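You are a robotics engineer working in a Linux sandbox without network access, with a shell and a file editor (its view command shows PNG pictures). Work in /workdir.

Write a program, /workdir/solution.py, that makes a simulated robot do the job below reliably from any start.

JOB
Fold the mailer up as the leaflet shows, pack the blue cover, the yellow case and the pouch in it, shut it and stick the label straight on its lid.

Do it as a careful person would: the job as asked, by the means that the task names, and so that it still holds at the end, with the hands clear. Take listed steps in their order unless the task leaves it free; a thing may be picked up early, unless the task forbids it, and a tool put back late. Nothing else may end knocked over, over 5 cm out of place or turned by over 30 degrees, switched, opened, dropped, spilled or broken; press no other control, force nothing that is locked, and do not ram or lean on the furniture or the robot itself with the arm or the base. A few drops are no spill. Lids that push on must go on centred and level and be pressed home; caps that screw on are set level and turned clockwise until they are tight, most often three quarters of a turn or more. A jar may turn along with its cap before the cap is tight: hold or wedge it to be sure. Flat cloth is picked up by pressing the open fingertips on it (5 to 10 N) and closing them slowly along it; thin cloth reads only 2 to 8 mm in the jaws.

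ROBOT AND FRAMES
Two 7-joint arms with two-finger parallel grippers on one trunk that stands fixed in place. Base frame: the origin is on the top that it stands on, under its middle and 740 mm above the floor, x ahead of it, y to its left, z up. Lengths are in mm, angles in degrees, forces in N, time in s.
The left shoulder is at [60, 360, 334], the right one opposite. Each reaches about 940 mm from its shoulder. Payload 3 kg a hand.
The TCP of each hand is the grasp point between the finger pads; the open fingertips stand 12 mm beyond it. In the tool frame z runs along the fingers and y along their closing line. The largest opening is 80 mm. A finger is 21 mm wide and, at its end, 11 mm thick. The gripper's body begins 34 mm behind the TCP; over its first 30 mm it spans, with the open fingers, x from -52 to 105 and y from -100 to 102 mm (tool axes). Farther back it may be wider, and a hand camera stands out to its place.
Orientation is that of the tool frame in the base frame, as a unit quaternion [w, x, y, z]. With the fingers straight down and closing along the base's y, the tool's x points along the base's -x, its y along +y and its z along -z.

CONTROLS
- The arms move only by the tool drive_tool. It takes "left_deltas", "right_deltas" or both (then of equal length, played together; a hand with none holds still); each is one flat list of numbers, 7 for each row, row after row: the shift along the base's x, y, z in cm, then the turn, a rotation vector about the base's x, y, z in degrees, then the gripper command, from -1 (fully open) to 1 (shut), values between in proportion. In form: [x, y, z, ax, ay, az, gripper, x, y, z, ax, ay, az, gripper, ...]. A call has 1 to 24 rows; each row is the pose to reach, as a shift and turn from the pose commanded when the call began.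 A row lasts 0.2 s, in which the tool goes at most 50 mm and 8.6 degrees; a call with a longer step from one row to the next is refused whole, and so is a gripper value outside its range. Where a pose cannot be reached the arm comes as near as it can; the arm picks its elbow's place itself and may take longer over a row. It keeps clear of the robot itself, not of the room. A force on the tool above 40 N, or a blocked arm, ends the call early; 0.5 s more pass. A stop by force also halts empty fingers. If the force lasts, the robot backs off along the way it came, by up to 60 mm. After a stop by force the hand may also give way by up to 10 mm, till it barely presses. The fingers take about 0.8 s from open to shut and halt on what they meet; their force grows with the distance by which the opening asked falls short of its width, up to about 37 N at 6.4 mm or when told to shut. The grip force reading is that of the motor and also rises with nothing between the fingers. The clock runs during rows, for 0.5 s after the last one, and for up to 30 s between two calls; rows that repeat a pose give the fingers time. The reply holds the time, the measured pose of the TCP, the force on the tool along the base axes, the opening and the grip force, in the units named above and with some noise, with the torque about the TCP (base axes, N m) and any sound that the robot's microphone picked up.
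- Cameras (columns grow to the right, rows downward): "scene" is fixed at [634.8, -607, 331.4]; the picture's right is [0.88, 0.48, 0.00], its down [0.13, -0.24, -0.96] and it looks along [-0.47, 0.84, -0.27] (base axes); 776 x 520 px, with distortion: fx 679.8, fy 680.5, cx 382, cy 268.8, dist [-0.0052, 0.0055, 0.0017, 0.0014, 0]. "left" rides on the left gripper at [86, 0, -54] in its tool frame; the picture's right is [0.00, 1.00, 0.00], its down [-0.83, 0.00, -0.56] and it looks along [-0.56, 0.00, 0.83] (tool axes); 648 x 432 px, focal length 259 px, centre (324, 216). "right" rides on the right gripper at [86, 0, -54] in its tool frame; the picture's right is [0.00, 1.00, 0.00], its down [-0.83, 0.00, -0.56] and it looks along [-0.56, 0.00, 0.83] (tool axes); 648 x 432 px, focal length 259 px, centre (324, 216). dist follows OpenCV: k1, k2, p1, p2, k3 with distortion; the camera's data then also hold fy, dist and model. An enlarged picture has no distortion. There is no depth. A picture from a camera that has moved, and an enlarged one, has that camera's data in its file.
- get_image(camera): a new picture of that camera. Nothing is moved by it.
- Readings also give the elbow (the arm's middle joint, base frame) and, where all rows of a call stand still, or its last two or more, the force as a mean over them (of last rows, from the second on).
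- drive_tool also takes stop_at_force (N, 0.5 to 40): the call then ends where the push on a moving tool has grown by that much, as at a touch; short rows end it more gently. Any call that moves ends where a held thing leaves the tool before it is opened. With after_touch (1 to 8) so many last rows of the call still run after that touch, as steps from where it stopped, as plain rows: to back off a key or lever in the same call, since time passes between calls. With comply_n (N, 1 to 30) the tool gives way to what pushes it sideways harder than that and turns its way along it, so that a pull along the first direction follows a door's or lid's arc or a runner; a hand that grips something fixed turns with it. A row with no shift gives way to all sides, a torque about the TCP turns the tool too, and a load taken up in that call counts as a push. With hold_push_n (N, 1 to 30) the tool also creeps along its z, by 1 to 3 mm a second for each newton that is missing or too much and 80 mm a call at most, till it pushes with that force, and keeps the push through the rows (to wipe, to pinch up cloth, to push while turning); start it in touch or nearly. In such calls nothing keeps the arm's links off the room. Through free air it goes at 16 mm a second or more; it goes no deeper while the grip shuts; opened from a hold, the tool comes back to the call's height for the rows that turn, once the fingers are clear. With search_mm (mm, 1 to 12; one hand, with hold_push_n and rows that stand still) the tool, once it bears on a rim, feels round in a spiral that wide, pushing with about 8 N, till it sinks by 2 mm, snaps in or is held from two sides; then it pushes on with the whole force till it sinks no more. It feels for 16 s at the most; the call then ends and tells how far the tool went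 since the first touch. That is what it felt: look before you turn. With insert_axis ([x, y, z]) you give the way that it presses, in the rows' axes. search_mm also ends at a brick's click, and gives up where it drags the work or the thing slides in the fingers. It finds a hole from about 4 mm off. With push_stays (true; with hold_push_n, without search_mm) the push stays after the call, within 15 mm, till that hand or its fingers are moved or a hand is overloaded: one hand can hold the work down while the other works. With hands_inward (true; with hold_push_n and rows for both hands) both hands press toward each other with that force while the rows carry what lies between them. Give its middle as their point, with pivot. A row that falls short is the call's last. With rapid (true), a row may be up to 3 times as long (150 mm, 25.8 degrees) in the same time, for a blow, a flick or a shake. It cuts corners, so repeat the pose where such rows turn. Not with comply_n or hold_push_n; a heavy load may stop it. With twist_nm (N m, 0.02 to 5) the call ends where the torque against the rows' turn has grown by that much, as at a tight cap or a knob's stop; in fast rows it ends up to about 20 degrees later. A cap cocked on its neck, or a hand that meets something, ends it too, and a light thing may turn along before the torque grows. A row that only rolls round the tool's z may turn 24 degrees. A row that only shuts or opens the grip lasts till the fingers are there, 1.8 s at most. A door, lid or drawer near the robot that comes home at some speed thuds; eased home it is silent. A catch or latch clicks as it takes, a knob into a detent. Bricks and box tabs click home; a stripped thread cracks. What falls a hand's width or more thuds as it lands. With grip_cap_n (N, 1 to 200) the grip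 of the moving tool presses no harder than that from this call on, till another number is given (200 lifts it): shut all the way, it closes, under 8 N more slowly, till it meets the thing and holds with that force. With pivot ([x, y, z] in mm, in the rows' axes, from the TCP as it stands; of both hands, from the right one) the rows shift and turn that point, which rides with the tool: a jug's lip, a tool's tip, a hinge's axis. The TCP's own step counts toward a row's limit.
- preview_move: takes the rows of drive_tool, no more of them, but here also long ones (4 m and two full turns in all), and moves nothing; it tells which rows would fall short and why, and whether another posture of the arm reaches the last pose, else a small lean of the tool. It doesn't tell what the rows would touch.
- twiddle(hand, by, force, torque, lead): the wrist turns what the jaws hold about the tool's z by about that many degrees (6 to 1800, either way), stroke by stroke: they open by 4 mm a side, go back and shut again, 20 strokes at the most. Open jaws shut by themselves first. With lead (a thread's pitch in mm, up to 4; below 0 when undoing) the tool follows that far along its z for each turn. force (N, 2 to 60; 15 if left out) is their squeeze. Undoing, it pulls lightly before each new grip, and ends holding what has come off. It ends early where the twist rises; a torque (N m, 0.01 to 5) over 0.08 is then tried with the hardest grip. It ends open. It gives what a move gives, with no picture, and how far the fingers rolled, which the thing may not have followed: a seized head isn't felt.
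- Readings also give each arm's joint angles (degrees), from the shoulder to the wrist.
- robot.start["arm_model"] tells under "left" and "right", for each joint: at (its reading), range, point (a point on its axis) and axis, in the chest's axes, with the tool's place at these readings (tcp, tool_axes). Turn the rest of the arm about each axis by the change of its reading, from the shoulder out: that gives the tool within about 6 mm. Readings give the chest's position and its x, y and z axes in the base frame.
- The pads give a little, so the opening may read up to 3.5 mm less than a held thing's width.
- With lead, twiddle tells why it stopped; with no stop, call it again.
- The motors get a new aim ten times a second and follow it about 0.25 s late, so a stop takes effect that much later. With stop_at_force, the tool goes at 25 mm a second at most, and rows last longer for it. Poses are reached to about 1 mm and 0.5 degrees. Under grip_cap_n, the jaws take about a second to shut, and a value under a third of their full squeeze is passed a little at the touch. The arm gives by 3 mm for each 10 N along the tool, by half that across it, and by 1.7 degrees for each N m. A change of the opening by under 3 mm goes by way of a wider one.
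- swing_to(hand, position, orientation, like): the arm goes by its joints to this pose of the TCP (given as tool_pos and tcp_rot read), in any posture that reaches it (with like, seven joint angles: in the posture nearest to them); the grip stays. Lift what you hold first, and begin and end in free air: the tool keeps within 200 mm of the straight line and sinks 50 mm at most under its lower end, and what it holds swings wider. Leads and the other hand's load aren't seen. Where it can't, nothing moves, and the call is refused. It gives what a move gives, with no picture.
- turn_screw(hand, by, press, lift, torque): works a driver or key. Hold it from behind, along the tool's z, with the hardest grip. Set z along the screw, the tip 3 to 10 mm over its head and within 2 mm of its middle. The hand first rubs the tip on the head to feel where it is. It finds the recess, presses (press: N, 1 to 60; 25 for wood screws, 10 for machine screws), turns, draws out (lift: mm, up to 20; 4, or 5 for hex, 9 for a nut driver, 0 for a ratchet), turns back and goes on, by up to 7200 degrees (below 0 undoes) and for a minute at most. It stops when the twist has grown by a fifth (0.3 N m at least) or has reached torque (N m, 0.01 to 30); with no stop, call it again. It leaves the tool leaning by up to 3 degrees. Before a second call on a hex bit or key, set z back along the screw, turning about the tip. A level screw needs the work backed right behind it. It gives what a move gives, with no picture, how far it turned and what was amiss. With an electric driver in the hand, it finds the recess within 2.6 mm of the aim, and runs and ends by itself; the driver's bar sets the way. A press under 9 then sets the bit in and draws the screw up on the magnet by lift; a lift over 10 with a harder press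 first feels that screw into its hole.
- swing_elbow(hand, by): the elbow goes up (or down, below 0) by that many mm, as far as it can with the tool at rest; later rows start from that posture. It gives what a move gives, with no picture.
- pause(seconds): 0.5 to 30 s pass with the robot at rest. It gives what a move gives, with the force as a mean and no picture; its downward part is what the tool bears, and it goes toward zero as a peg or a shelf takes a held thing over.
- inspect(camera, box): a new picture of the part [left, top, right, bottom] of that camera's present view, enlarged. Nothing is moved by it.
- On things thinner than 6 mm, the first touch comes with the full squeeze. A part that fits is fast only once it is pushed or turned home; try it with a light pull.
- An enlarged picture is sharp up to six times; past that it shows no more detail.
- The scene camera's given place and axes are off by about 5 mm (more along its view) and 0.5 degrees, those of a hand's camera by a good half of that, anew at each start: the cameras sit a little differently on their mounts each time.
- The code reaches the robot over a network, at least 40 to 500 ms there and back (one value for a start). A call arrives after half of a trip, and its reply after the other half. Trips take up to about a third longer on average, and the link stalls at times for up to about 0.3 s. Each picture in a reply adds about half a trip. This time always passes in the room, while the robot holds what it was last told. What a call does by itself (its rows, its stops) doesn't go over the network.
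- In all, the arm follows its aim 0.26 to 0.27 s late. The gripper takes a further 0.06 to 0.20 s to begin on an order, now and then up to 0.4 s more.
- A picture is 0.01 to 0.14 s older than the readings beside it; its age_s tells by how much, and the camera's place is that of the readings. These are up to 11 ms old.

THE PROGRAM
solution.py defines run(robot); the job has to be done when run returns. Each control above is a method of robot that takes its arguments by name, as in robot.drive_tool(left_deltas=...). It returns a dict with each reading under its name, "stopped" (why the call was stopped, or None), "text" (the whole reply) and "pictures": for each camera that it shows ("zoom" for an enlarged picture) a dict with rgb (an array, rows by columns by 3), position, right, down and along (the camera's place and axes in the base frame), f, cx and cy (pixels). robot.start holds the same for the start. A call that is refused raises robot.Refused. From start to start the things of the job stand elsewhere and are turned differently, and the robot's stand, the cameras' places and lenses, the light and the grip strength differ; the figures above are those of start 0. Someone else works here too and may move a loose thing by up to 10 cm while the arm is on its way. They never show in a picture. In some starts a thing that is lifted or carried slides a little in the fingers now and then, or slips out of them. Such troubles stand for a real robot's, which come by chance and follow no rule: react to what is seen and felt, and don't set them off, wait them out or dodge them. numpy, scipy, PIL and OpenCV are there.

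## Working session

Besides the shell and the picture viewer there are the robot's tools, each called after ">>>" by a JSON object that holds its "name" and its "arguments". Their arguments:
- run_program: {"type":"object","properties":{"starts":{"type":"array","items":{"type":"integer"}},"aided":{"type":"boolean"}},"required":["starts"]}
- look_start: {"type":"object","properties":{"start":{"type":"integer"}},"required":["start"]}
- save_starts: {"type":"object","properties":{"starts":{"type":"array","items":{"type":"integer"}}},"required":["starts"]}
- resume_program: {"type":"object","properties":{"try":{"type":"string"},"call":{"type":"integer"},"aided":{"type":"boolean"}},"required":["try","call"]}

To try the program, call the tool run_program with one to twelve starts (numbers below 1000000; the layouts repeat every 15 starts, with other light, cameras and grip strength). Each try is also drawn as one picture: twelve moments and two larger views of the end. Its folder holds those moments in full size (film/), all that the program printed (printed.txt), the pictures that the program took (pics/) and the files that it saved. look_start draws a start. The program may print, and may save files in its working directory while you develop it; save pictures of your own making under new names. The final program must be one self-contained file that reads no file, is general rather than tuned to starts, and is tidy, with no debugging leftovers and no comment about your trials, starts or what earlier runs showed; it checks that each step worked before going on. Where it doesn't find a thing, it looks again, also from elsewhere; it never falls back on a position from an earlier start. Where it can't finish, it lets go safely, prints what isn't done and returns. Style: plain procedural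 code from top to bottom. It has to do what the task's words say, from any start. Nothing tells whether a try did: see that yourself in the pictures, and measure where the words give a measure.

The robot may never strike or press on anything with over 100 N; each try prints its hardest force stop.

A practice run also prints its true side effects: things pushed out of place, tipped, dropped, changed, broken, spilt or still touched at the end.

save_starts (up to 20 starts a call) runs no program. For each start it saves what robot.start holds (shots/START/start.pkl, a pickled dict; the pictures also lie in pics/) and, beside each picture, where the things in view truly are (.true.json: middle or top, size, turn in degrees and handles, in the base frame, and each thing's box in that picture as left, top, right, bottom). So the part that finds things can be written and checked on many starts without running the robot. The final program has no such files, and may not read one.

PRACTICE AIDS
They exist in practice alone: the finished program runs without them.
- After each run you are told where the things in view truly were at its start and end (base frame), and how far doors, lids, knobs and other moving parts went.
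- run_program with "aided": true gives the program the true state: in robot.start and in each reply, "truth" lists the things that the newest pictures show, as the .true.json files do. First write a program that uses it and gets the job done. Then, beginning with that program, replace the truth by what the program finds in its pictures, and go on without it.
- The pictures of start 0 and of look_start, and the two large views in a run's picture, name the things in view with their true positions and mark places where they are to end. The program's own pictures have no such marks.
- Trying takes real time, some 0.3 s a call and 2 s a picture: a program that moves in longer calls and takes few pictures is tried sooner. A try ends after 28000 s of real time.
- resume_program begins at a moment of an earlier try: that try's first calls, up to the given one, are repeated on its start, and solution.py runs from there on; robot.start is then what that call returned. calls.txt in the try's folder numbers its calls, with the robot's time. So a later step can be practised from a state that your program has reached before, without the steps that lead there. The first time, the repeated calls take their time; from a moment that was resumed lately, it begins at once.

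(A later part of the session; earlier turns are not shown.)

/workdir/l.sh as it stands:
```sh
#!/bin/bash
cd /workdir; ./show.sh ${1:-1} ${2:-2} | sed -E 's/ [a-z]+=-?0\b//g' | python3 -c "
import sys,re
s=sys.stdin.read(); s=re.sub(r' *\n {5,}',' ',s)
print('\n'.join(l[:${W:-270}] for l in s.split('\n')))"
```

```bash
cd /workdir; cat dev/stg.py
```

```text
from lib import *
def pinch_flat(o,M):
    X,Y,Z=M.T; z=Y*cd(45)+X*sd(45); R=frame(z,-np.cross(Z,z)); p=o-95*X-114*Y+1.5*Z
    return p,R,z
def C_slide():
    o,M=mframe(); X,Y,Z=M.T
    go(right=[(A([400,-150,300]),down(180),0)])
    p,R,z=pinch_flat(o,M)
    swing('left',p-80*z+120*Z+A([40,0,0]),R,like=[36,60,-2,86,-8,118,-96])
    go(left=[(p-50*z+A([20,0,0]),R,30),(p-30*z,R,30)]); go(left=[(p,R,30)],v=10); go(left=[(p,R,0,3)])
    o,M=slide('left',o,M,[(290,264,91),(315,335,180)]); X,Y,Z=M.T
    p,R=st.cmd['left']; log(joints('left'))
    go(left=[(p,R,40,3),(p-40*R[:,2]+A([30,0,0]),R),(p-40*R[:,2]+A([40,0,150]),R)])
def D_hold():
    o,M=mframe(); X,Y,Z=M.T
    R=frame(-Z*cd(22)+sd(22)*Y,-Y); p=o+15*X-36*Y+18.5*Z
    swing('left',p+100*Z+A([30,0,0]),R,like=[-34,29,-2,155,-113,-20,-14])
    go(left=[(p-25*R[:,2],R,60),(p-6*R[:,2],R,60)]); touch('left',R[:,2],v=2); hold('left',25); log(joints('left'))
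def D_fold():
    o,M=mframe(); X,Y,Z=M.T
    def aim(p,l=0): return rot(Y,-l)@frame(-Y*cd(p)-Z*sd(p),Z)
    def P(x,r,t): return o+x*X+59*Y+1.5*Z+r*(Y*cd(t)+Z*sd(t))
    R1=aim(48,18)
    go(right=[tipwp(P(-62,256,0)+80*Z,R1,0)])
    go(right=[tipwp(P(-62,256,0)-19*Z,R1)],v=20); go(right=[tipwp(P(-62,233,0)-19*Z,R1),tipwp(P(-62,231,0)+4*Z,R1),tipwp(P(-62,222,4),R1)],v=6)
    def Q(t): return tipwp(P(-62+t*.3,215,t),aim(np.interp(t,[10,60],[48,22]),np.interp(t,[10,50],[18,0])))
    go(right=[Q(t) for t in range(10,96,5)],v=20,tag='95')
    def C(t):
        R=aim(np.interp(t,[100,140],[22,35])); return tipwp(P(-20,48,t)+1.5*(Y*sd(t)-Z*cd(t))+10.5*R[:,0]*np.clip((t-90)/40,0,1),R)
    go(right=[C(92)],v=15,tag='down')
    go(right=[C(t) for t in range(95,151,5)],v=10,tag='150'); pause(8)
    go(right=[C(t) for t in range(140,49,-10)]+[(C(50)[0]+90*Y+10*Z,None)],v=20,tag='back')
def E_back():
    o,M=mframe(); X,Y,Z=M.T
    p,R=st.cmd['left']
    go(left=[(p-30*R[:,2],R),(p-60*Y+100*Z+A([30,0,0]),R)],right=[(None,None),(A([400,-100,300]),None)])
    p,R,z=pinch_flat(o,M)
    swing('left',p-60*z+120*Z+A([40,0,0]),R,like=[60,50,-20,110,-30,130,-96])
    go(left=[(p-50*z+A([20,0,0]),R,30),(p-30*z,R,30)]); go(left=[(p,R,30)],v=10); go(left=[(p,R,0,3)])
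    o,M=slide('left',o,M,[(345,320,170),(358,270,135),(355,252,115),(320,250,100)]); X,Y,Z=M.T
    p,R=st.cmd['left']; log(joints('left'))
    go(left=[(p,R,30,3),(p-40*R[:,2]+A([10,0,0]),R)])
def E_front():
    o,M=mframe(); X,Y,Z=M.T
    R=frame(Y,X); p=o+60*X-104*Y+1.5*Z
    go(left=[(p-60*Y-70*X,R,30),(p-45*Y,R,30)]); go(left=[(p,R,30)],v=10); go(left=[(p,R,0,3)])
    go(left=arc(p,R,o-59*Y+1.5*Z,-X,0,90,5),tag='F90'); log(joints('left'))
def ear(h,o,M,s,t,th):
    X,Y,Z=M.T; out=s*X; u=cd(th)*t*Y+sd(th)*Z; m=sd(th)*t*Y-cd(th)*Z
    H=o+105*out+t*59*Y+1.5*Z; R=frame(-out*cd(22)-u*sd(22),u)
    def W(a,lead,w=40,up=0,n=None): return tipwp(H+a*out+(lead+29.2)*m+35*u+up*Z,R,w,n)
    go1(h,[W(85,25,up=15)],tag='ear'); go1(h,[W(44,25),W(44,25,n=2)],v=20)
    go1(h,[W(44,-5),W(38,-22),W(28,-35),W(-14,-35)],v=8,tag='sweep')
    go1(h,[W(-14,-35,14,n=4)],tag='squeeze'); pause(6)
    go1(h,[W(-14,-35,40,n=3),W(20,-35),W(85,-35,up=15)],v=15,tag='out'); log(joints(h))
def wall(h,o,M,s,like,E=58):
    X,Y,Z=M.T; out=s*X; H=o+108*out+1.5*Z-5*Y; w=42
    def d(a): return out*cd(a)+Z*sd(a)
    def pose(lead,E,w=w,n=None):
        R=frame(-d(E),-Y); return tipwp(lead+(9.2+w/2)*d(E-90),R,w,n)
    def lift(w1,c,E):
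        Q=H+63.5*d(w1)+6.5*d(w1+c/2)+60*d(w1+c)-1.5*d(w1+c+90)
        return pose(Q-20*d(max(w1+c,E)),E)
    def back(z,E,w=w,a=2.5,n=None):
        return tipwp(H+a*out+z*Z-w/2*d(E-90),frame(-d(E),-Y),w,n)
    swing(h,*pose(H+150*out+110*Z,E)[:2],like=like)
    go1(h,[pose(H+146*out-18*Z,E)],v=20); go1(h,[pose(H+121*out-18*Z,E)],v=10)
    K=A([(0,0),(10,8),(30,20),(60,38),(85,54)])
    go1(h,[lift(a,np.interp(a,*K.T),E) for a in range(0,41,5)],v=12,tag='w40')
    go1(h,[lift(a,np.interp(a,*K.T),E) for a in range(45,86,5)],v=12,tag='w85')
    go1(h,[back(57,60,a=4),back(48,68)],v=6,w=4,tag='over')
    go1(h,[back(38,80),back(25,90)],v=6,w=4,tag='down'); log(joints(h))
    go1(h,[back(25,90,x,n=2) for x in(36,30,24,18)],tag='close')
    go1(h,[back(25,90,12,n=2),back(25,90,7,a=0.5,n=4)],tag='squeeze')
def fpose(o,M,x,r,th,skew):
    """pinch on the front wall standing at th degrees"""
    X,Y,Z=M.T; u=-Y*cd(th)+Z*sd(th); z=-u*cd(skew)-X*sd(skew)
    return o+x*X-59*Y+1.5*Z+r*u, frame(z,X*cd(skew)-u*sd(skew))
def E_back():
    o,M=mframe(); X,Y,Z=M.T
    p,R=st.cmd['left']
    go(left=[(p-30*R[:,2],R),(p-60*Y+100*Z+A([30,0,0]),R)],right=[(None,None),(A([420,-200,300]),None)])
    p,R=fpose(o,M,-95,55,0,-45); z=R[:,2]
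    swing('left',p-60*z+120*Z+A([40,0,0]),R,like=[60,50,-20,110,-30,130,-96])
    go(left=[(p-50*z+A([20,0,0]),R,30),(p-30*z,R,30)]); go(left=[(p,R,30),(p,R,30,2)],v=10); go(left=[(p,R,0,3)])
    go(left=[fpose(o,M,-95,55,t,-45) for t in range(5,91,5)],tag='F90'); log(joints('left'))
    o,M=slide('left',o,M,[(345,320,170),(358,270,135),(355,252,120),(335,250,110)]); X,Y,Z=M.T; log(joints('left'))
    go(left=[fpose(o,M,-95,55,t,-45) for t in range(85,49,-5)],tag='F50')
    p,R=st.cmd['left']
    go(left=[(p,R,40,3),(p-50*R[:,2],R)]); log(joints('left'))
def E_front(th=50):
    o,M=mframe(); X,Y,Z=M.T
    go(left=[(*fpose(o,M,0,120,th,0),40),(*fpose(o,M,92,90,th,18),40),(None,None,None,2)]); go(left=[fpose(o,M,80,48,th,18),(None,None,None,2)],v=10); go(left=[(None,None,0,3)])
    go(left=[fpose(o,M,80,48,t,18) for t in range(th,91,5)]+[(None,None,None,2)],tag='F90'); log(joints('left'))
def ear(h,o,M,s,t,th,r=40):
    X,Y,Z=M.T; out=s*X; u=cd(th)*t*Y+sd(th)*Z; m=sd(th)*t*Y-cd(th)*Z
    H=o+105*out+t*59*Y+1.5*Z; R=frame(-out*cd(22)-u*sd(22),u)
    def W(a,lead,w=40,up=0,n=None): return tipwp(H+a*out+(lead+29.2)*m+r*u+up*Z,R,w,n)
    go1(h,[W(75,25,up=45)],tag='ear'); go1(h,[W(50,25,up=12),W(44,25),W(44,25,n=2)],v=20)
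    go1(h,[W(44,-5),W(38,-22),W(28,-35),W(-14,-35)],v=8,tag='sweep')
    go1(h,[W(-14,-35,14,n=4)],tag='squeeze'); pause(6)
    go1(h,[W(-14,-35,40,n=3),W(20,-35),W(50,-35,up=12),W(75,-35,up=45)],v=15,tag='out'); log(joints(h))
def wallpose(o,M,s,z,cam=-1,y=-5):
    X,Y,Z=M.T; return o+105*s*X+y*Y+z*Z,frame(-Z,cam*Y)
def G_swap():
    o,M=mframe(); X,Y,Z=M.T
    go(right=[(*wallpose(o,M,-1,80),30),(None,None,None,2)]); go(right=[wallpose(o,M,-1,36),(None,None,None,2)],v=15); go(right=[(None,None,0,3)])
    p,R=st.cmd['left']
    go(left=[(p,R,30,3),(p-60*R[:,2],R),(A([400,450,250]),R)])
    o,M=slide('right',o,M,[(335,200,90),(305,140,55)]); log(joints('right'))
def G_ears():
    o,M=mframe(); X,Y,Z=M.T
    R=frame(-X*cd(22)-Z*sd(22),Z)
    swing('left',o+200*X-113*Y+130*Z,R,like=[9,38,-25,128,67,88,10])
    ear('left',o,M,1,-1,88); ear('left',o,M,1,1,84)
def slide2(hs,o,M,poses,**kw):
    loc={h:(M.T@(st.cmd[h][0]-o),M.T@st.cmd[h][1]) for h in hs}; cur=A([o[0],o[1],np.degrees(np.arctan2(M[1,0],M[0,0]))]); w={h:[] for h in hs}
    for q in poses:
        q=A(q,float); d=q-cur; d[2]=(d[2]+180)%360-180; k=int(max(np.linalg.norm(d[:2])/10,abs(d[2])/3))+1
        for i in range(1,k+1):
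            c=cur+d*i/k; Mi=rot(Z,c[2])
            for h in hs: w[h].append((A([c[0],c[1],0])+Mi@loc[h][0],Mi@loc[h][1],None,1))
        cur=cur+d
    go(**w,tag='slide',**kw); return A([cur[0],cur[1],0]),rot(Z,cur[2])
def wall(h,o,M,s,like,cam,y0,to,E=58):
    X,Y,Z=M.T; out=s*X; H=o+108*out+1.5*Z+y0*Y; w=42
    def d(a): return out*cd(a)+Z*sd(a)
    def pose(lead,E,w=w,n=None):
        R=frame(-d(E),cam*Y); return tipwp(lead+(9.2+w/2)*d(E-90),R,w,n)
    def lift(w1,c,E):
        Q=H+63.5*d(w1)+6.5*d(w1+c/2)+60*d(w1+c)-1.5*d(w1+c+90)
        return pose(Q-20*d(max(w1+c,E)),E)
    def back(z,E,w=w,a=2.5,n=None):
        return tipwp(H+a*out+z*Z-w/2*d(E-90),frame(-d(E),cam*Y),w,n)
    swing(h,*pose(H+150*out+110*Z,E)[:2],like=like)
    go1(h,[pose(H+146*out-18*Z,E)],v=20); go1(h,[pose(H+121*out-18*Z,E)],v=10)
    K=A([(0,0),(10,8),(30,20),(60,38),(85,54)])
    go1(h,[lift(a,np.interp(a,*K.T),E) for a in range(0,86,5)],v=12,tag='w85')
    go1(h,[back(57,60,a=4),back(48,68),back(38,80),back(27,90)],v=6,w=4,tag='down'); log(joints(h))
    st.strict=False
    go1(h,[back(27,90,x,n=2) for x in(36,30,25)],tag='close')
    o,M=slide2(['left','right'],o,M,[to]); X,Y,Z=M.T; out=s*X
    p,R=st.cmd[h]
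    go1(h,[(p,R,None,12)],hold_push_n=15,tag='press15')
    p,R=st.cmd[h]; p=p+out*(105-(p-o)@out)
    go1(h,[(p,R,9,8)],hold_push_n=15,tag='close9')
    go1(h,[(None,None,9,12)],hold_push_n=28,tag='press28')
    go1(h,[(None,None,9,6)],tag='still')
    st.strict=True
def fgrip(o,M,s,r,th,x=80):
    X,Y,Z=M.T; u=-Y*cd(th)+Z*sd(th)
    return o+s*x*X-59*Y+1.5*Z+r*u, frame(-u*cd(18)-s*X*sd(18),s*X)
def let_go(h,park):
    p,R=st.cmd[h]; go1(h,[(p,R,30,3),(p-60*R[:,2],R),(A(park,float),R)],tag='let go')
def take_front(h,o,M,s,th=85):
    go1(h,[(*fgrip(o,M,s,130,th,105),30)]); go1(h,[fgrip(o,M,s,85,th,92),(None,None,None,2)]); go1(h,[fgrip(o,M,s,48,th),(None,None,None,2)],v=12); go1(h,[(None,None,0,3)],tag='F grip'); log(joints(h))
def G_swap():
    o,M=mframe(); X,Y,Z=M.T
    let_go('left',[400,450,250]); step('right',60*Z)
    take_front('right',o,M,-1)
    o,M=slide('right',o,M,[(325,200,90),(305,140,55)]); log(joints('right'))
def wall(h,o,M,s,like,cam,y0,to,E=58):
    X,Y,Z=M.T; out=s*X; H=o+108*out+1.5*Z+y0*Y; w=42
    def d(a): return out*cd(a)+Z*sd(a)
    def pose(lead,E,w=w,n=None):
        R=frame(-d(E),cam*Y); return tipwp(lead+(9.2+w/2)*d(E-90),R,w,n)
    def lift(w1,c,E):
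        Q=H+63.5*d(w1)+6.5*d(w1+c/2)+60*d(w1+c)-1.5*d(w1+c+90)
        return pose(Q-20*d(max(w1+c,E)),E)
    def back(z,E,w=w,a=2.5,n=None):
        return tipwp(H+a*out+z*Z-w/2*d(E-90),frame(-d(E),cam*Y),w,n)
    swing(h,*pose(H+150*out+110*Z,E)[:2],like=like)
    go1(h,[pose(H+148*out-20*Z,E)],v=20); go1(h,[pose(H+126*out-20*Z,E)],v=10)
    K=A([(0,0),(10,8),(30,20),(60,38),(85,54)])
    go1(h,[lift(a,np.interp(a,*K.T),E) for a in range(0,86,5)],v=12,tag='w85')
    go1(h,[back(57,60,a=4),back(48,68),back(38,80),back(27,90)],v=6,w=4,tag='down'); log(joints(h))
    st.strict=False
    go1(h,[back(27,90,x,n=2) for x in(36,30,25)],tag='close')
    o,M=slide2(['left','right'],o,M,[to]); X,Y,Z=M.T; out=s*X
    p,R=st.cmd[h]
    go1(h,[(p,R,None,12)],hold_push_n=15,tag='press15')
    p,R=st.cmd[h]; p=p+out*(105-(p-o)@out)
    go1(h,[(p,R,9,8)],hold_push_n=15,tag='close9')
    for k in range(3):
        r=go1(h,[(None,None,9,12)],hold_push_n=28,tag='press28')
        if 'heard' in r: break
    st.strict=True
def wing(h,o,M,s,like,ph=19):
    X,Y,Z=M.T; out=s*X; u=sd(ph)*Y+cd(ph)*Z; m=cd(ph)*Y-sd(ph)*Z
    H=o+98*out+65.6*Y+64.7*Z+48*u; R=frame(-out*cd(4)-u*sd(4),u)
    def W(a,lead,w=40,up=0,n=None): return tipwp(H+a*out+(lead+29.2)*m+up*Z,R,w,n)
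    go1(h,[(None,None,40,1)]); swing(h,*W(100,20,up=40)[:2],like=like)
    go1(h,[W(75,20),W(40,20),W(40,20,n=2)],v=20,tag='wing')
    go1(h,[W(40,-12),W(35,-28)],v=8,tag='sweep1'); go1(h,[W(22,-40),W(0,-38),W(-20,-35)],v=8,tag='sweep2')
    go1(h,[W(-20,-35,12,n=4)],tag='squeeze'); pause(6)
    go1(h,[W(-20,-35,40,n=3),W(20,-35),W(75,-35,up=30)],v=15,tag='out'); log(joints(h))
def up_from_wall(h):
    p,R=st.cmd[h]; go1(h,[(p+4*Z,R,30,4),(p+70*Z,R),(p+90*Z+A([70,0,0]),R)],tag='up')
def wall(h,o,M,s,like,cam,y0,to):
    X,Y,Z=M.T; out=s*X; H=o+108*out+1.5*Z+y0*Y; L=62 if abs(y0)<8 else 65
    def d(a): return out*cd(a)+Z*sd(a)
    def pose(lead,E): return tipwp(lead+34.2*d(E-90),frame(-d(E),cam*Y),50)
    def lift(w1):
        c=np.interp(w1,[0,10,30,60,85],[0,8,20,38,54]); E=np.interp(w1,[20,70],[55,44])
        Q=H+63.5*d(w1)+6.5*d(w1+c/2)+np.interp(w1,[10,60],[L+1,56])*d(w1+c)-1.5*d(w1+c+90)
        return pose(Q-20*d(max(w1+c,E)),E)
    def back(z,E,w,n=None): return tipwp(H+2.5*out+z*Z-w/2*d(E-90),frame(-d(E),cam*Y),w,n)
    swing(h,*pose(H+150*out+110*Z,55)[:2],like=like)
    go1(h,[pose(H+152*out-20*Z,55)],v=20); go1(h,[lift(0)],v=10)
    go1(h,[lift(a) for a in range(5,86,5)],v=14,tag='w85')
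    go1(h,[back(45,55,50)],v=6,w=4,tag='over')
    go1(h,[back(40,72,50),back(34,84,50),back(27,90,42,3)],v=6,w=4,tag='down'); log(joints(h))
    go1(h,[back(27,90,x,n=2) for x in(36,30,25)],tag='close')
    o,M=slide2(['left','right'],o,M,[to]); X,Y,Z=M.T; out=s*X
    p,R=st.cmd[h]
    go1(h,[(p,R,None,10)],hold_push_n=15,tag='press15')
    p,R=st.cmd[h]; p=p+out*(105-(p-o)@out)
    go1(h,[(p,R,9,8)],hold_push_n=15,tag='close9')
    for k in range(3):
        r=go1(h,[(None,None,9,12)],hold_push_n=28,tag='press28')
        if 'heard' in r: break
    return o,M
def pack(name,o,M,zrest,h='right'):
    X,Y,Z=M.T; t=st.truth[name]; c=A(t['centre'],float); ax=az(t['yaw'])
    ax=ax*np.sign(ax@X); R=frame(-Z,-ax); g=A([c[0],c[1],24.])
    go1(h,[(A([c[0],c[1],230]),R,70)]); go1(h,[(g+40*Z,R),(g+40*Z,R,None,2)]); go1(h,[(g,R),(g,R,None,2)],v=15); go1(h,[(g,R,0,4)],tag='grip '+name)
    go1(h,[(g+30*Z,R)],v=15); pause(1,'weigh')
    Rl=rot(X,15)@frame(-Z,-X); q=o-15*Y+max(45,zrest+8+10+7)*Z; up=-Rl[:,2]
    go1(h,[(g+110*Z,R),(q+90*up,Rl),(None,None,None,2)]); go1(h,[(q,Rl),(None,None,None,2)],v=15,tag='in')
    w=st.r[h+'_width']
    go1(h,[(q,Rl,w+7,4)],tag='release'); go1(h,[(q+90*up,Rl)],v=20,tag='out'); snap(h)
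    log(name,M.T@(A(st.truth[name]['centre'])-o),st.truth[name]['yaw'],st.truth[name]['tilt'])
def pack(name,o,M,zrest,h='left'):
    X,Y,Z=M.T; t=st.truth[name]; c=A(t['centre'],float); ax=az(t['yaw'])
    ax=ax*np.sign(ax@az(60)); R=frame(-Z,ax); g=A([c[0],c[1],24.])
    go1(h,[(A([c[0],c[1],130]),R,70)]); go1(h,[(g+40*Z,R),(g+40*Z,R,None,2)]); go1(h,[(g,R),(g,R,None,2)],v=15); go1(h,[(g,R,0,4)],tag='grip '+name); log(joints(h))
    go1(h,[(g+30*Z,R)],v=15); pause(1,'weigh')
    Rl=rot(X,15)@frame(-Z,X); q=o-15*Y+max(45,zrest+8+10+7)*Z; up=-Rl[:,2]
    go1(h,[(g+110*Z,R),(q+90*up,Rl),(None,None,None,2)]); go1(h,[(q,Rl),(None,None,None,2)],v=15,tag='in'); log(joints(h))
    w=st.r[h+'_width']
    go1(h,[(q,Rl,w+7,4)],tag='release'); go1(h,[(q+90*up,Rl)],v=20,tag='out'); snap(h)
    log(name,M.T@(A(st.truth[name]['centre'])-o),st.truth[name]['yaw'],st.truth[name]['tilt'])
def pack(name,o,M,zrest,h='left'):
    X,Y,Z=M.T; t=st.truth[name]; c=A(t['centre'],float); ax=az(t['yaw'])
    ax=ax*np.sign(ax@az(60)); R=frame(-Z,ax); g=A([c[0],c[1],24.])
    Rl=rot(X,15)@frame(-Z,X); q=o-15*Y+max(45,zrest+8+10+7)*Z; up=-Rl[:,2]
    via=[o-110*Y+150*Z,o-110*Y-170*X+150*Z]
    go1(h,[(via[0],Rl,70),(via[1],R),(A([c[0],c[1],110]),R),(g+40*Z,R),(g+40*Z,R,None,2)]); go1(h,[(g,R),(g,R,None,2)],v=15); go1(h,[(g,R,0,4)],tag='grip '+name); log(joints(h))
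    go1(h,[(g+30*Z,R)],v=15)
    go1(h,[(g+90*Z,R),(via[1],R),(via[0],Rl),(q+90*up,Rl),(None,None,None,2)]); snap(h); go1(h,[(q,Rl),(None,None,None,2)],v=15,tag='in'); log(joints(h))
    w=st.r[h+'_width']
    go1(h,[(q,Rl,w+7,4)],tag='release'); go1(h,[(q+90*up,Rl)],v=20,tag='out'); snap(h)
    log(name,M.T@(A(st.truth[name]['centre'])-o),st.truth[name]['yaw'],st.truth[name]['tilt'])
def lidpt(o,M,e,r,x=0,up=0):
    X,Y,Z=M.T; return o+x*X+65.6*Y+64.7*Z+r*(-Y*cd(e)+Z*sd(e))+up*(Y*sd(e)+Z*cd(e))
def tuckpose(o,M,e,th,s=-1,x=92,d=33,pitch=8,L=114.5):
    X,Y,Z=M.T; t=-Y*cd(e-th)+Z*sd(e-th)
    return lidpt(o,M,e,L,s*x)+d*t,frame(-s*X*cd(pitch)+t*sd(pitch),-t)
def presser(o,M,e,r=85,up=3):
    X,Y,Z=M.T; return tipwp(lidpt(o,M,e,r,-5,up)+9.2*Y*(e>3),frame(-Z,-X),0)
def tuck_a(o,M,e0=111):
    X,Y,Z=M.T
    go(left=[(None,None,60,1)]); swing('left',*tuckpose(o,M,e0,0,1,x=180),like=[-74,23,38,147,21,106,-182])
    go(left=[tuckpose(o,M,e0,0,1,x=120),(None,None,None,2)]); go(left=[tuckpose(o,M,e0,0,1),(None,None,None,2)],v=15); snap('left'); go(left=[(None,None,0,4)],tag='pinch')
    K=A([(e0,0),(108,30),(100,60),(85,82),(65,92),(45,93)])
    for a,b in zip(K,K[1:]):
        go(left=[tuckpose(o,M,*(a+(b-a)*t),1) for t in np.linspace(0,1,7)[1:]],v=20,tag=str(b)); log(moment('left')); snap('scene')
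def tippose(o,M,e,th,back=0,x=50,d=45,skew=50):
    X,Y,Z=M.T; t=-Y*cd(e-th)+Z*sd(e-th); z=-t*cd(skew)-X*sd(skew)
    return lidpt(o,M,e,114.5,x)+d*t-back*z,frame(z,-t)
def sqpose(o,M,e,a,front,w,n=None,phi=0,x=-50):
    """tips a beyond the lid's top edge, front finger's inner face `front` before the lid"""
    X,Y,Z=M.T; l=-Y*cd(e-phi)+Z*sd(e-phi); nn=-Y*sd(e-phi)-Z*cd(e-phi)
    return tipwp(lidpt(o,M,e,114.5+a,x,-front)-w/2*nn,frame(-l,-X),w,n)
def tippose(o,M,e,th,back=0,x=-40,d=46,skew=20):
    X,Y,Z=M.T; t=-Y*cd(e-th)+Z*sd(e-th); z=-t*cd(skew)+X*sd(skew)
    return lidpt(o,M,e,114.5,x)+d*t-back*z,frame(z,-X)
def sqpose(o,M,e,a,front,w,n=None,phi=0,x=50):
    """tips a beyond the lid's top edge, front finger's inner face `front` before the lid"""
    X,Y,Z=M.T; l=-Y*cd(e-phi)+Z*sd(e-phi); nn=-Y*sd(e-phi)-Z*cd(e-phi)
    return tipwp(lidpt(o,M,e,114.5+a,x,-front)-w/2*nn,frame(-l,X),w,n)
def lid_e():
    return 180-st.truth['mailer back wall']['now']-st.truth['mailer lid']['now']
def pack(name,o,M,zrest,h='left'):
    X,Y,Z=M.T; t=st.truth[name]; c=A(t['centre'],float); ax=az(t['yaw'])
    ax=ax*np.sign(ax@az(60)); R=frame(-Z,ax); g=A([c[0],c[1],24.])
    Rl=rot(X,15)@frame(-Z,X); q=o-9*Y+max(47,zrest+28)*Z; up=-Rl[:,2]
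    via=[o-110*Y+150*Z,o-110*Y-150*X+150*Z]
    go1(h,[(via[0],Rl,70),(via[1],R),(A([c[0],c[1],110]),R),(g+40*Z,R),(g+40*Z,R,None,2)]); go1(h,[(g,R),(g,R,None,2)],v=15); go1(h,[(g,R,0,4)],tag='grip '+name)
    go1(h,[(g+30*Z,R)],v=15)
    go1(h,[(g+90*Z,R),(via[1],R),(via[0],Rl),(q+90*up,Rl),(None,None,None,2)]); go1(h,[(q,Rl),(None,None,None,2)],v=15,tag='in')
    w=st.r[h+'_width']
    go1(h,[(q,Rl,w+7,4),(q+90*up,Rl)],v=20,tag='out')
    o,M=mframe(); log(name,(M.T@(A(st.truth[name]['centre'])-o)).round(),st.truth[name]['yaw'],st.truth[name]['tilt'])
def tippose(o,M,e,th,b=34,pitch=None,w=0,x=35,n=None):
    """outer finger's tip edge on the tuck, b from its crease"""
    X,Y,Z=M.T; d=lambda a:-Y*cd(a)+Z*sd(a); a=e-th if pitch is None else pitch
    P=lidpt(o,M,e,114.5,x)+b*d(e-th)+(1.5*d(e-th+90)-w/2*d(a+90) if pitch is not None else 0)
    return tipwp(P,frame(-d(a),-X),w,n)
def backer(o,M,e,back=0,s=82,x=38,ang=28):
    X,Y,Z=M.T; l=-Y*cd(e)+Z*sd(e); n=-Y*sd(e)-Z*cd(e); R=frame(-X*cd(ang)+n*sd(ang),n)
    return tipwp(lidpt(o,M,e,s,x,3+back)-10.5*R[:,0]+back*X,R,0)
def sqpose(o,M,e,a,front,w,n=None,phi=0,x=0):
    """tips a beyond the lid's top edge, front finger's inner face `front` before the lid"""
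    X,Y,Z=M.T; l=-Y*cd(e-phi)+Z*sd(e-phi); nn=-Y*sd(e-phi)-Z*cd(e-phi)
    return tipwp(lidpt(o,M,e,114.5+a,x,-front)-w/2*nn,frame(-l,-X),w,n)
def tuck_crease(o,M,e):
    X,Y,Z=M.T
    go(left=[(None,None,0,1)],right=[(None,None,50,1)])
    swing('left',*backer(o,M,e,60)[:2],like=[-13,31,-21,159,51,101,61])
    p,R,_=tippose(o,M,e,0,75); R=tippose(o,M,e,15)[1]
    swing('right',p+20*Z,R,like=[52,19,27,104,-16,62,28])
    go(right=[(p,R),(tippose(o,M,e,0)[0],R),(None,None,None,2)],v=15); go(right=[tippose(o,M,e,15,n=5)],tag='pinch')
    go(right=[tippose(o,M,e,th) for th in range(20,int(e)-4,5)],v=20,tag='fold')
    go(left=[backer(o,M,e,15),(None,None,None,2)]); go(left=[backer(o,M,e),(None,None,None,2)],v=8,tag='backer'); snap('scene')
    go(right=[tippose(o,M,e,e,pitch=8,w=14,n=4)]+[tippose(o,M,e,th,pitch=p,w=w) for th,p,w in[(120,18,24),(130,22,28),(140,26,32),(150,28,32),(158,30,32)]],v=5,w=4,tag='push'); snap('scene')
    pause(4)
    go(right=[tippose(o,M,e,th,b,pitch=30,w=32) for th,b in[(140,34),(120,36),(95,40),(70,60)]],left=[(None,None),(None,None),backer(o,M,e,15),backer(o,M,e,70)],v=12,tag='off')
def lid_shut(o,M,e):
    X,Y,Z=M.T
    go(right=[sqpose(o,M,e,40,32,46,phi=8),sqpose(o,M,e,12,32,46,phi=8),(None,None,None,2)],v=20,tag='above')
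    go(right=[sqpose(o,M,e,-34*cd(180-th),1.5+34*sd(th),w,phi=8*(th<130)) for th,w in[(100,42),(115,38),(130,32),(145,25)]]+[sqpose(o,M,e,-26,9,11,4)],v=5,tag='squeeze'); snap('scene')
    go(right=[sqpose(o,M,a,-26,9,11) for a in np.linspace(e,45,12)[1:]],v=20,tag='carry'); pause(3); snap('scene')
    def Q(e,phi,w,up=1.5):
        nn=-Y*sd(e-phi)-Z*cd(e-phi); l=-Y*cd(e-phi)+Z*sd(e-phi)
        return tipwp(lidpt(o,M,e,88.5,0,up)+w/2*nn,frame(-l,-X),w)
    go(right=[Q(43,-10,24),Q(41,-25,44),Q(38,-40,66),Q(35,-55,80)],v=10,w=4,tag='turn'); snap('scene')
    def D(e): return tipwp(lidpt(o,M,e,88.5,0,1.5)-40*Y,frame(-Z,-X),80)
    go(right=[D(a) for a in(30,25,20,15,10)],v=5,tag='down'); snap('scene')
    go(right=[D(5),D(0),D(-3)],v=3,stop_at_force=12,tag='home'); pause(4); snap('scene')
    step('right',60*Z,v=8,tag='up'); pause(3); snap('scene')
def backer(o,M,e,back=0,s=82,x=40,ang=24,p=32):
    X,Y,Z=M.T; l=-Y*cd(e)+Z*sd(e); n=-Y*sd(e)-Z*cd(e); R=frame((-X*cd(p)-l*sd(p))*cd(ang)+n*sd(ang),n)
    return tipwp(lidpt(o,M,e,s,x,3+min(back,20))-10.5*R[:,0]+back*X,R,0)
def ldir(M,a): return -M[:,1]*cd(a)+Z*sd(a)
def tpinch(o,M,e,th,back=0,w=None,n=None):
    t=ldir(M,e-th); return (lidpt(o,M,e,114.5)+(46+back)*t,frame(-t,-M[:,0]),w)+((n,) if n else ())
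def backB(o,M,gap=0,w=70):
    X,Y,Z=M.T; R=frame(-Y*cd(30)-Z*sd(30),Z)
    return tipwp(o+(66+gap)*Y+55*Z-10.5*R[:,0],R,w)
def vee(o,M,e,th,pitch=90,b=28,w=55,off=0):
    """front finger's inner tip edge on the tuck, b below its crease"""
    P=lidpt(o,M,e,114.5)+b*ldir(M,e-th)+(1.5+off)*ldir(M,e-th+90)
    return tipwp(P+w/2*ldir(M,pitch+90),frame(-ldir(M,pitch),-M[:,0]),w)
def T1(o,M,e):
    p,R,_=tpinch(o,M,e,0,70); R=tpinch(o,M,e,12)[1]
    go(right=[(p+A([40,-150,30]),R,50),(p,R),(None,None,None,2)]); log(joints('right'))
    go(right=[(tpinch(o,M,e,0)[0],R),(None,None,None,2)],v=15); go(right=[tpinch(o,M,e,12,w=0,n=5)],tag='pinch')
    go(right=[tpinch(o,M,e,th) for th in np.linspace(12,e-3,16)[1:]],v=20,tag='fold'); pause(4); snap('scene')
    go(right=[tpinch(o,M,a,a-np.interp(a,[64,e],[8,3])) for a in np.linspace(e,64,10)[1:]],v=10,tag='carry'); pause(4); snap('scene')
    go(right=[tpinch(o,M,72,58),tpinch(o,M,80,60),tpinch(o,M,80,60,w=50,n=4),tpinch(o,M,80,60,50)],v=15,tag='let go'); log(joints('right'))
def T2(o,M,e,th):
    X,Y,Z=M.T
    go(right=[vee(o,M,e,th,off=40),vee(o,M,e,th,off=8),(None,None,None,2)],tag='above'); log(joints('right'))
    K=A([(e,th,90),(68,76,90),(55,92,90),(42,100,90),(30,102,88),(24,101,83),(19,99,77)])
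    for a,b in zip(K,K[1:]):
        go(right=[vee(o,M,*(a+(b-a)*t)) for t in np.linspace(0,1,5)[1:]],v=8,tag=str(b)); snap('scene')
    def D(e,w=80): return tipwp(lidpt(o,M,e,68,0,1.5)-w/2*Y,frame(-Z,-X),w)
    go(right=[D(17,55)+(4,),D(15)+(4,)],tag='turn'); snap('scene')
    go(right=[D(10),D(5)],v=3,tag='down'); snap('scene')
    go(right=[D(0),D(-3)],v=2,stop_at_force=12,tag='home'); pause(4); snap('scene')
    step('right',60*Z,v=8,tag='up'); pause(3); snap('scene')
def backB(o,M,gap=0,w=80,p=24):
    X,Y,Z=M.T; R=frame(-Y*cd(p)-Z*sd(p),Z)
    return tipwp(o+33*X+(66.5+gap)*Y+55*Z-10.5*R[:,0],R,w)
def lab(c,u,p,out=0,up=0,w=None,n=None,deep=12):
    """fingertips `deep` inside the label's free edge"""
    return tipwp(c+(35-deep+out)*u+up*Z,frame(-u*cd(p)-Z*sd(p),Z),w,n)
def lab(c,u,p,out=0,up=0,w=None,n=None,deep=14,cam=1):
    """fingertips `deep` inside the label's free edge"""
    return tipwp(c+(45-deep+out)*u+up*Z,frame(-u*cd(p)-Z*sd(p),cam*np.cross(Z,u)),w,n)
```

```bash
cd /workdir; ls runs | tr '\n' ' '; echo; ls runs/058*; ls dev; cat m.sh; cat solution.py; cat dry.py
```

```text
002_start1 003_start1 004_start2 005_start11 006_start11 007_start11 008_start11 009_start1 010_start1 011_start1 012_start0 013_start2 014_start11 015_start11 016_start11 017_start11 018_start11 019_start11 020_start11 021_start11 022_start11 023_start11 024_start11 025_start11 026_start11 027_start11 028_start11 029_start11 030_start11 031_start11 032_start11 033_start11 034_start11 035_start11 036_start11 037_start11 038_start11 039_start11 040_start11 041_start11 042_start11 043_start11 044_start11 045_start11 046_start11 047_start11 048_start11 049_start11 050_start11 051_start11 052_start11 053_start11 054_start11 055_start11 056_start11 057_start11 058_start11 059_start4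 059_start7 
calls.txt
film
film.png
log.txt
pics
printed.txt
solution.py
__pycache__
kin.py
lib.py
stg.py
tools.py
#!/bin/bash
cd /workdir; W=400 ./l.sh $1 $2 | sed -E 's/ (lbe|lfe|liw|low|lwt|rbe|rfe|riw|row|rwt)=[0-9]+//g; s/the commanded pose is now the measured one//; s/stopped in //' | cut -c1-${C:-260}
import sys; sys.path.insert(0,'/workdir/dev')
from stg import *
def run(robot):
    init(robot); st.strict=False
    o,M=mframe(); X,Y,Z=M.T
    for N,v,x,y,w in[(5,8,0,30,60),(12,8,0,30,60),(25,8,0,30,60),(12,20,0,30,60),(12,3,0,30,60),(12,8,-150,30,0)]:
        snap('scene'); o,M=mframe(); X,Y,Z=M.T
        R=down(180); p=o+x*X+y*Y+15*Z
        go(right=[(p+60*Z,R,w),(p+5*Z,R),(None,None,None,2)]); touch('right',-Z,v=2)
        p=st.cmd['right'][0]
        go(right=[(p,R,None,4),(p+A([40,0,0]),R)],v=v,hold_push_n=N,tag='drag %s'%[N,v,x,y,w]); step('right',40*Z)
        snap('scene'); log('MOVED',N,v,(mframe()[0]-o).round(),st.truth['mailer']['yaw'])
# dry.py x y yaw ql qr : kinematic dry run of solution.py
import sys,os,json,runpy; sys.path.insert(0,'/workdir/dev'); import kin
os.makedirs('/tmp/dry',exist_ok=True); os.chdir('/tmp/dry'); open('log.txt','w').close()
a=sys.argv[1:]; q=[json.loads(x) for x in a[3:]]+[None,None]
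runpy.run_path('/workdir/solution.py')['run'](kin.Fake(q[0],q[1],[{'name':'mailer','centre':[float(a[0]),float(a[1]),2],'yaw':float(a[2]),'tilt':0}]+[{'name':n,'centre':[x,-100,14],'yaw':85,'tilt':0} for n,x in(('blue cover',140),('yellow case',220),('pouch',300))]))
import re
for l in open('log.txt'):
    if 'IK' in l: print(l.split('|')[0],l[l.index('IK'):].strip())
```

```bash
cd /workdir; for t in 033 039 040 041 042 043 045 047 049 050 051 052 053 054 055 056 057 058; do echo "=== $t"; tail -n +3 runs/${t}_*/solution.py | cut -c1-260; done
```

```text
=== 033
def run(robot):
    init(robot); st.scene=scene_of(11); st.grip['left']=0
    o,M=mframe(); o=A([334,250,0.])
    step('left',-1.5*Z,n=3)
    ear('right',o,M,-1,-1,90); ear('right',o,M,-1,1,87)
    step('right',A([80,-40,100]))
    wall('right',o,M,-1,[-29,45,48,150,-50,0,-127]); zoom('scene',A([340,180,50]),200); snap('right')
=== 039
def run(robot):
    init(robot); st.strict=False; st.scene=scene_of(11); st.grip['left']=0; st.grip['right']=9
    o,M=mframe(); X,Y,_=M.T
    step('right',0*X,n=5)
    for k in range(9):
        r=step('right',-2*Z,n=3); log(r['text'][-200:] if 'click' in r['text'] else '',moment('right'),r['right_gripper_force'])
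        if r['right_wrist_force'][2]>30: break
    pause(2)
    step('right',8*Z);st.grip['right']=30;step('right',0*X,n=4); step('right',60*Z)
    zoom('scene',A([370,150,50]),80); snap('right')
=== 040
def run(robot):
    init(robot); st.scene=scene_of(11); st.grip['left']=0; st.grip['right']=30
    G_swap(); snap('scene'); G_ears(); snap('scene')
=== 041
def run(robot):
    init(robot); st.scene=scene_of(11); st.grip['right']=0
    o,M=mframe()
    wall('left',o,M,1,[25,17,-34,136,37,61,-73],1,-35,(255,150,55)); snap('scene')
=== 042
def run(robot):
    init(robot); st.scene=scene_of(11); st.grip['left']=0; st.grip['right']=30
    G_swap(); G_ears(); snap('scene')
    o,M=mframe()
    wall('left',o,M,1,[25,17,-34,136,37,61,-73],1,-35,(265,160,58)); snap('scene')
=== 043
def run(robot):
    init(robot); st.scene=scene_of(11); st.grip['right']=0; st.grip['left']=40
    step('right',-4*Z,n=3)
    o,M=mframe()
    ear('left',o,M,1,1,84)
    wall('left',o,M,1,[25,17,-34,136,37,61,-73],1,-35,(265,160,58)); snap('scene')
=== 045
def run(robot):
    init(robot); st.scene=scene_of(11); st.grip['right']=0; st.grip['left']=40
    o,M=mframe()
    o,M=wall('left',o,M,1,[25,17,-34,136,37,61,-73],1,-35,(265,160,58))
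    up_from_wall('left')
    o,M=slide('right',o,M,[(310,140,48)])
    wing('left',o,M,1,[9,38,-25,128,67,88,10]); snap('scene')
=== 047
def run(robot):
    init(robot); st.scene=scene_of(11); st.grip['right']=40; st.grip['left']=30
    snap('scene')
    o,M=mframe()
    for n,z in(('blue cover',3),('yellow case',19),('pouch',35)): pack(n,o,M,z)
    snap('scene')
=== 049
def run(robot):
    init(robot); st.scene=scene_of(11); st.grip['right']=0; st.grip['left']=0
    snap('left')
    o,M=mframe(); X,Y,Z=M.T
    zoom('scene',o+95*X+130*Z,70); zoom('scene',o-100*X+30*Y+100*Z,70)
    p,R=lookpose(o-330*X+20*Y+110*Z,0)
    c=o-300*X+20*Y+130*Z; R=frame(X*cd(25)+Z*sd(25)*0-Z*sd(0),Z); R=frame(X*cd(20)+Z*sd(20),Z)
    R=frame(X*cd(10)-Z*sd(10),Z); p=o-200*X-20*Y+110*Z
    swing('right',p,R); snap('right')
=== 050
def run(robot):
    init(robot); st.scene=scene_of(11); st.grip['right']=30; st.grip['left']=0
    snap('scene'); o,M=mframe()
    wing('right',o,M,-1,[27,31,9,136,100,60,10],ph=lid_e()-90); snap('scene')
    go1('right',[(st.cmd['right'][0]+100*Z,None)]); swing('right',A([480,-400,250]),down(200),like=[0,20,0,120,0,60,0])
    o,M=slide('left',o,M,[(300,150,55)])
    let_go('left',[420,150,200])
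    snap('scene')
    o,M=mframe()
    for n,z in(('blue cover',3),('yellow case',19),('pouch',35)): pack(n,o,M,z)
    go(left=[(o-110*M[:,1]+170*Z,None),(A([420,420,220]),None)])
    snap('scene')
=== 051
def run(robot):
    init(robot); st.scene=scene_of(11); st.grip['right']=40; st.grip['left']=47
    snap('scene'); o,M=mframe()
    tuck_crease(o,M,lid_e()); snap('scene')
    o,M=mframe(); lid_shut(o,M,lid_e())
=== 052
def run(robot):
    init(robot); st.scene=scene_of(11); st.grip['right']=40; st.grip['left']=47
    snap('scene'); o,M=mframe(); X,Y,Z=M.T
    go(left=[(o-150*Y+100*X+220*Z,fgrip(o,M,1,130,85,40)[1],30),fgrip(o,M,1,130,85,60),fgrip(o,M,1,80,85,45),(None,None,None,2)]); go(left=[fgrip(o,M,1,50,85,35),(None,None,None,2)],v=12); go(left=[(None,None,0,3)])
    o,M=slide('left',o,M,[(305,155,20),(305,135,0),(305,110,-5)]); log(joints('left'))
    p,R=st.cmd['left']; go(left=[(p,R,20,3),(p-60*R[:,2],R),(A([520,100,200]),R),(A([520,400,250]),down(120))]); snap('scene'); o,M=mframe()
    swing('left',A([430,430,150]),backB(o,M)[1],like=[15,16,-16,165,90,64,0])
    snap('scene')
=== 053
def run(robot):
    init(robot); st.scene=scene_of(11); st.grip['right']=40; st.grip['left']=20
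    snap('scene'); o,M=mframe(); X,Y,Z=M.T
    go(left=[(A([480,480,150]),None,80)])
    go(right=[(A([480,-100,330]),down(180))])
    T1(o,M,lid_e()); snap('scene'); o,M=mframe()
    e=lid_e(); th=st.truth['mailer tuck flap']['now']
    go(right=[(st.cmd['right'][0]+80*Z,None),vee(o-15*X,M,e,th,off=60)])
    go(left=[backB(o,M,50),backB(o,M,10),(None,None,None,2)]); go(left=[backB(o,M,-1),(None,None,None,2)],v=5,tag='backer'); log(joints('left')); snap('scene')
    o,M=mframe(); T2(o-15*X,M,e,th)
=== 054
def run(robot):
    init(robot); st.scene=scene_of(11); st.grip['right']=40; st.grip['left']=20
    snap('scene'); o,M=mframe(); X,Y,Z=M.T
    go(left=[(None,None,80,1)]); swing('left',A([450,560,250]),down(120),like=[20,0,5,140,0,50,0])
    go(right=[(A([480,-100,330]),down(180))])
    T1(o,M,lid_e()); snap('scene'); o,M=mframe()
    e=lid_e(); th=st.truth['mailer tuck flap']['now']
    go(right=[(st.cmd['right'][0]+80*Z-30*Y,None)])
    swing('left',*backB(o+100*X+50*Z,M,100)[:2],like=[-37,19,33,165,84,50,0])
    go(left=[backB(o,M,50),backB(o,M,10),(None,None,None,2)]); go(left=[backB(o,M,-1),(None,None,None,2)],v=5,tag='backer'); log(joints('left')); snap('scene')
    o,M=mframe(); go(right=[vee(o-15*X,M,e,th,off=60)]); T2(o-15*X,M,e,th)
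=== 055
def run(robot):
    init(robot); st.scene=scene_of(11); st.grip['right']=80; st.grip['left']=80
    snap('scene'); o,M=mframe(); X,Y,Z=M.T
    t=st.truth['label']; c=A(t['centre']); u=az(t['yaw']-90)
    p=st.cmd['left'][0]
    go(left=[(p+50*Y,None),(p+90*Y+100*X+80*Z,None)],right=[(st.cmd['right'][0]+60*Z,None),(A([300,-100,250]),None)])
    go(left=[lab(c,u,35,120,70,30)]); snap('left'); go(left=[lab(c,u,35,40,0,30),(None,None,None,2)]); snap('left'); zoom('scene',c,90)
    go(left=[lab(c,u,35),(None,None,None,2)],v=10); snap('left'); log(joints('left'))
    go(left=[lab(c,u,35,w=0,n=5)],tag='pinch'); zoom('scene',c,90); snap('left')
    go(left=[lab(c,u,35,5,15)],v=4,tag='lift'); zoom('scene',c,90); log(st.truth['label'])
    go(left=[lab(c,u,35,20,45)],v=4,tag='lift'); zoom('scene',c,90); log(st.truth['label'])
    go(left=[lab(c,u,35,60,80)],v=10,tag='lift'); pause(2); zoom('scene',c+60*u+60*Z,90); snap('left'); log(st.truth['label'])
=== 056
def run(robot):
    init(robot); st.scene=scene_of(11); st.grip['right']=80; st.grip['left']=80
    snap('scene'); o,M=mframe(); X,Y,Z=M.T
    c=A([233,601,75.]); u=az(11)
    p=st.cmd['left'][0]
    go(left=[(p+50*Y,None),(p+90*Y+100*X+80*Z,None)],right=[(st.cmd['right'][0]+60*Z,None),(A([300,-100,250]),None)])
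    go(left=[lab(c,u,35,120,70,30)]); snap('left'); go(left=[lab(c,u,35,40,0,30),(None,None,None,2)]); snap('left'); zoom('scene',c,90)
    go(left=[lab(c,u,35),(None,None,None,2)],v=10); snap('left'); log(joints('left'))
    go(left=[lab(c,u,35,w=0,n=5)],tag='pinch'); zoom('scene',c,90); snap('left')
    go(left=[lab(c,u,35,5,15)],v=4,tag='lift'); zoom('scene',c,90); log(st.truth['label'])
    go(left=[lab(c,u,35,20,45)],v=4,tag='lift'); zoom('scene',c,90); log(st.truth['label'])
    go(left=[lab(c,u,35,60,80)],v=10,tag='lift'); pause(2); zoom('scene',c+60*u+60*Z,90); snap('left'); log(st.truth['label'])
=== 057
def run(robot):
    init(robot); st.scene=scene_of(11); st.grip['right']=80; st.grip['left']=80
    snap('scene'); o,M=mframe(); X,Y,Z=M.T
    c=A([233,601,76.]); u=az(11)
    p=st.cmd['left'][0]
    go(left=[(p+50*Y,None),(p+90*Y+100*X+80*Z,None)],right=[(st.cmd['right'][0]+60*Z,None),(A([300,-300,250]),None)])
    go(left=[lab(c,u,30,120,70,30)]); go(left=[lab(c,u,30,40,0,30),(None,None,None,2)]); snap('left')
    go(left=[lab(c,u,30),(None,None,None,2)],v=10); snap('left'); log(joints('left')); zoom('scene',c,90)
    go(left=[lab(c,u,30,w=0,n=5)],tag='pinch'); zoom('scene',c,90); snap('left')
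    go(left=[lab(c,u,30,5,15)],v=4,tag='lift'); zoom('scene',c,90); log(st.truth['label'])
    go(left=[lab(c,u,30,20,45)],v=4,tag='lift'); zoom('scene',c,90); log(st.truth['label'])
    go(left=[lab(c,u,30,60,80)],v=10,tag='lift'); pause(2); zoom('scene',c+60*u+60*Z,90); snap('left'); log(st.truth['label'])
    g=o+22*X+7*Y+65*Z
    go(left=[lab(A([400,350,200]),az(-20),38),lab(A([380,150,200]),az(-70),38),lab(g,-Y,38,15,70),(None,None,None,2)],v=25,w=6); zoom('scene',g+30*Z,110); snap('left'); log(st.truth['label'])
=== 058
def run(robot):
    init(robot); st.scene=scene_of(11); st.grip['right']=80; st.grip['left']=0
    snap('scene'); o,M=mframe(); X,Y,Z=M.T
    g=o+22*X+7*Y+63.5*Z
    def see(): zoom('scene',g+10*Z,90); log(st.truth['label'])
    go(left=[lab(g,-Y,34,-19,62),(None,None,None,2)],v=10); see()
    go(left=[lab(g,-Y,34,-18,48),lab(g,-Y,34,-10,37)],v=4); see()
    go(left=[lab(g,-Y,34,-5,24),lab(g,-Y,34,-2,13),(None,None,None,4)],v=4); see(); snap('left')
    go(left=[lab(g,-Y,34,-2,18,16,5)],tag='open'); see()
    go(left=[lab(g,-Y,34,10,18,16)],v=3,tag='out'); see()
    go(left=[lab(g,-Y,34,30,18,16)],v=3,tag='out'); see()
    go(left=[lab(g,-Y,34,50,60,16)],v=10,tag='out'); see()
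    go(left=[lab(g,-Y,34,50,150,16),(A([480,100,250]),None)]); see()
```

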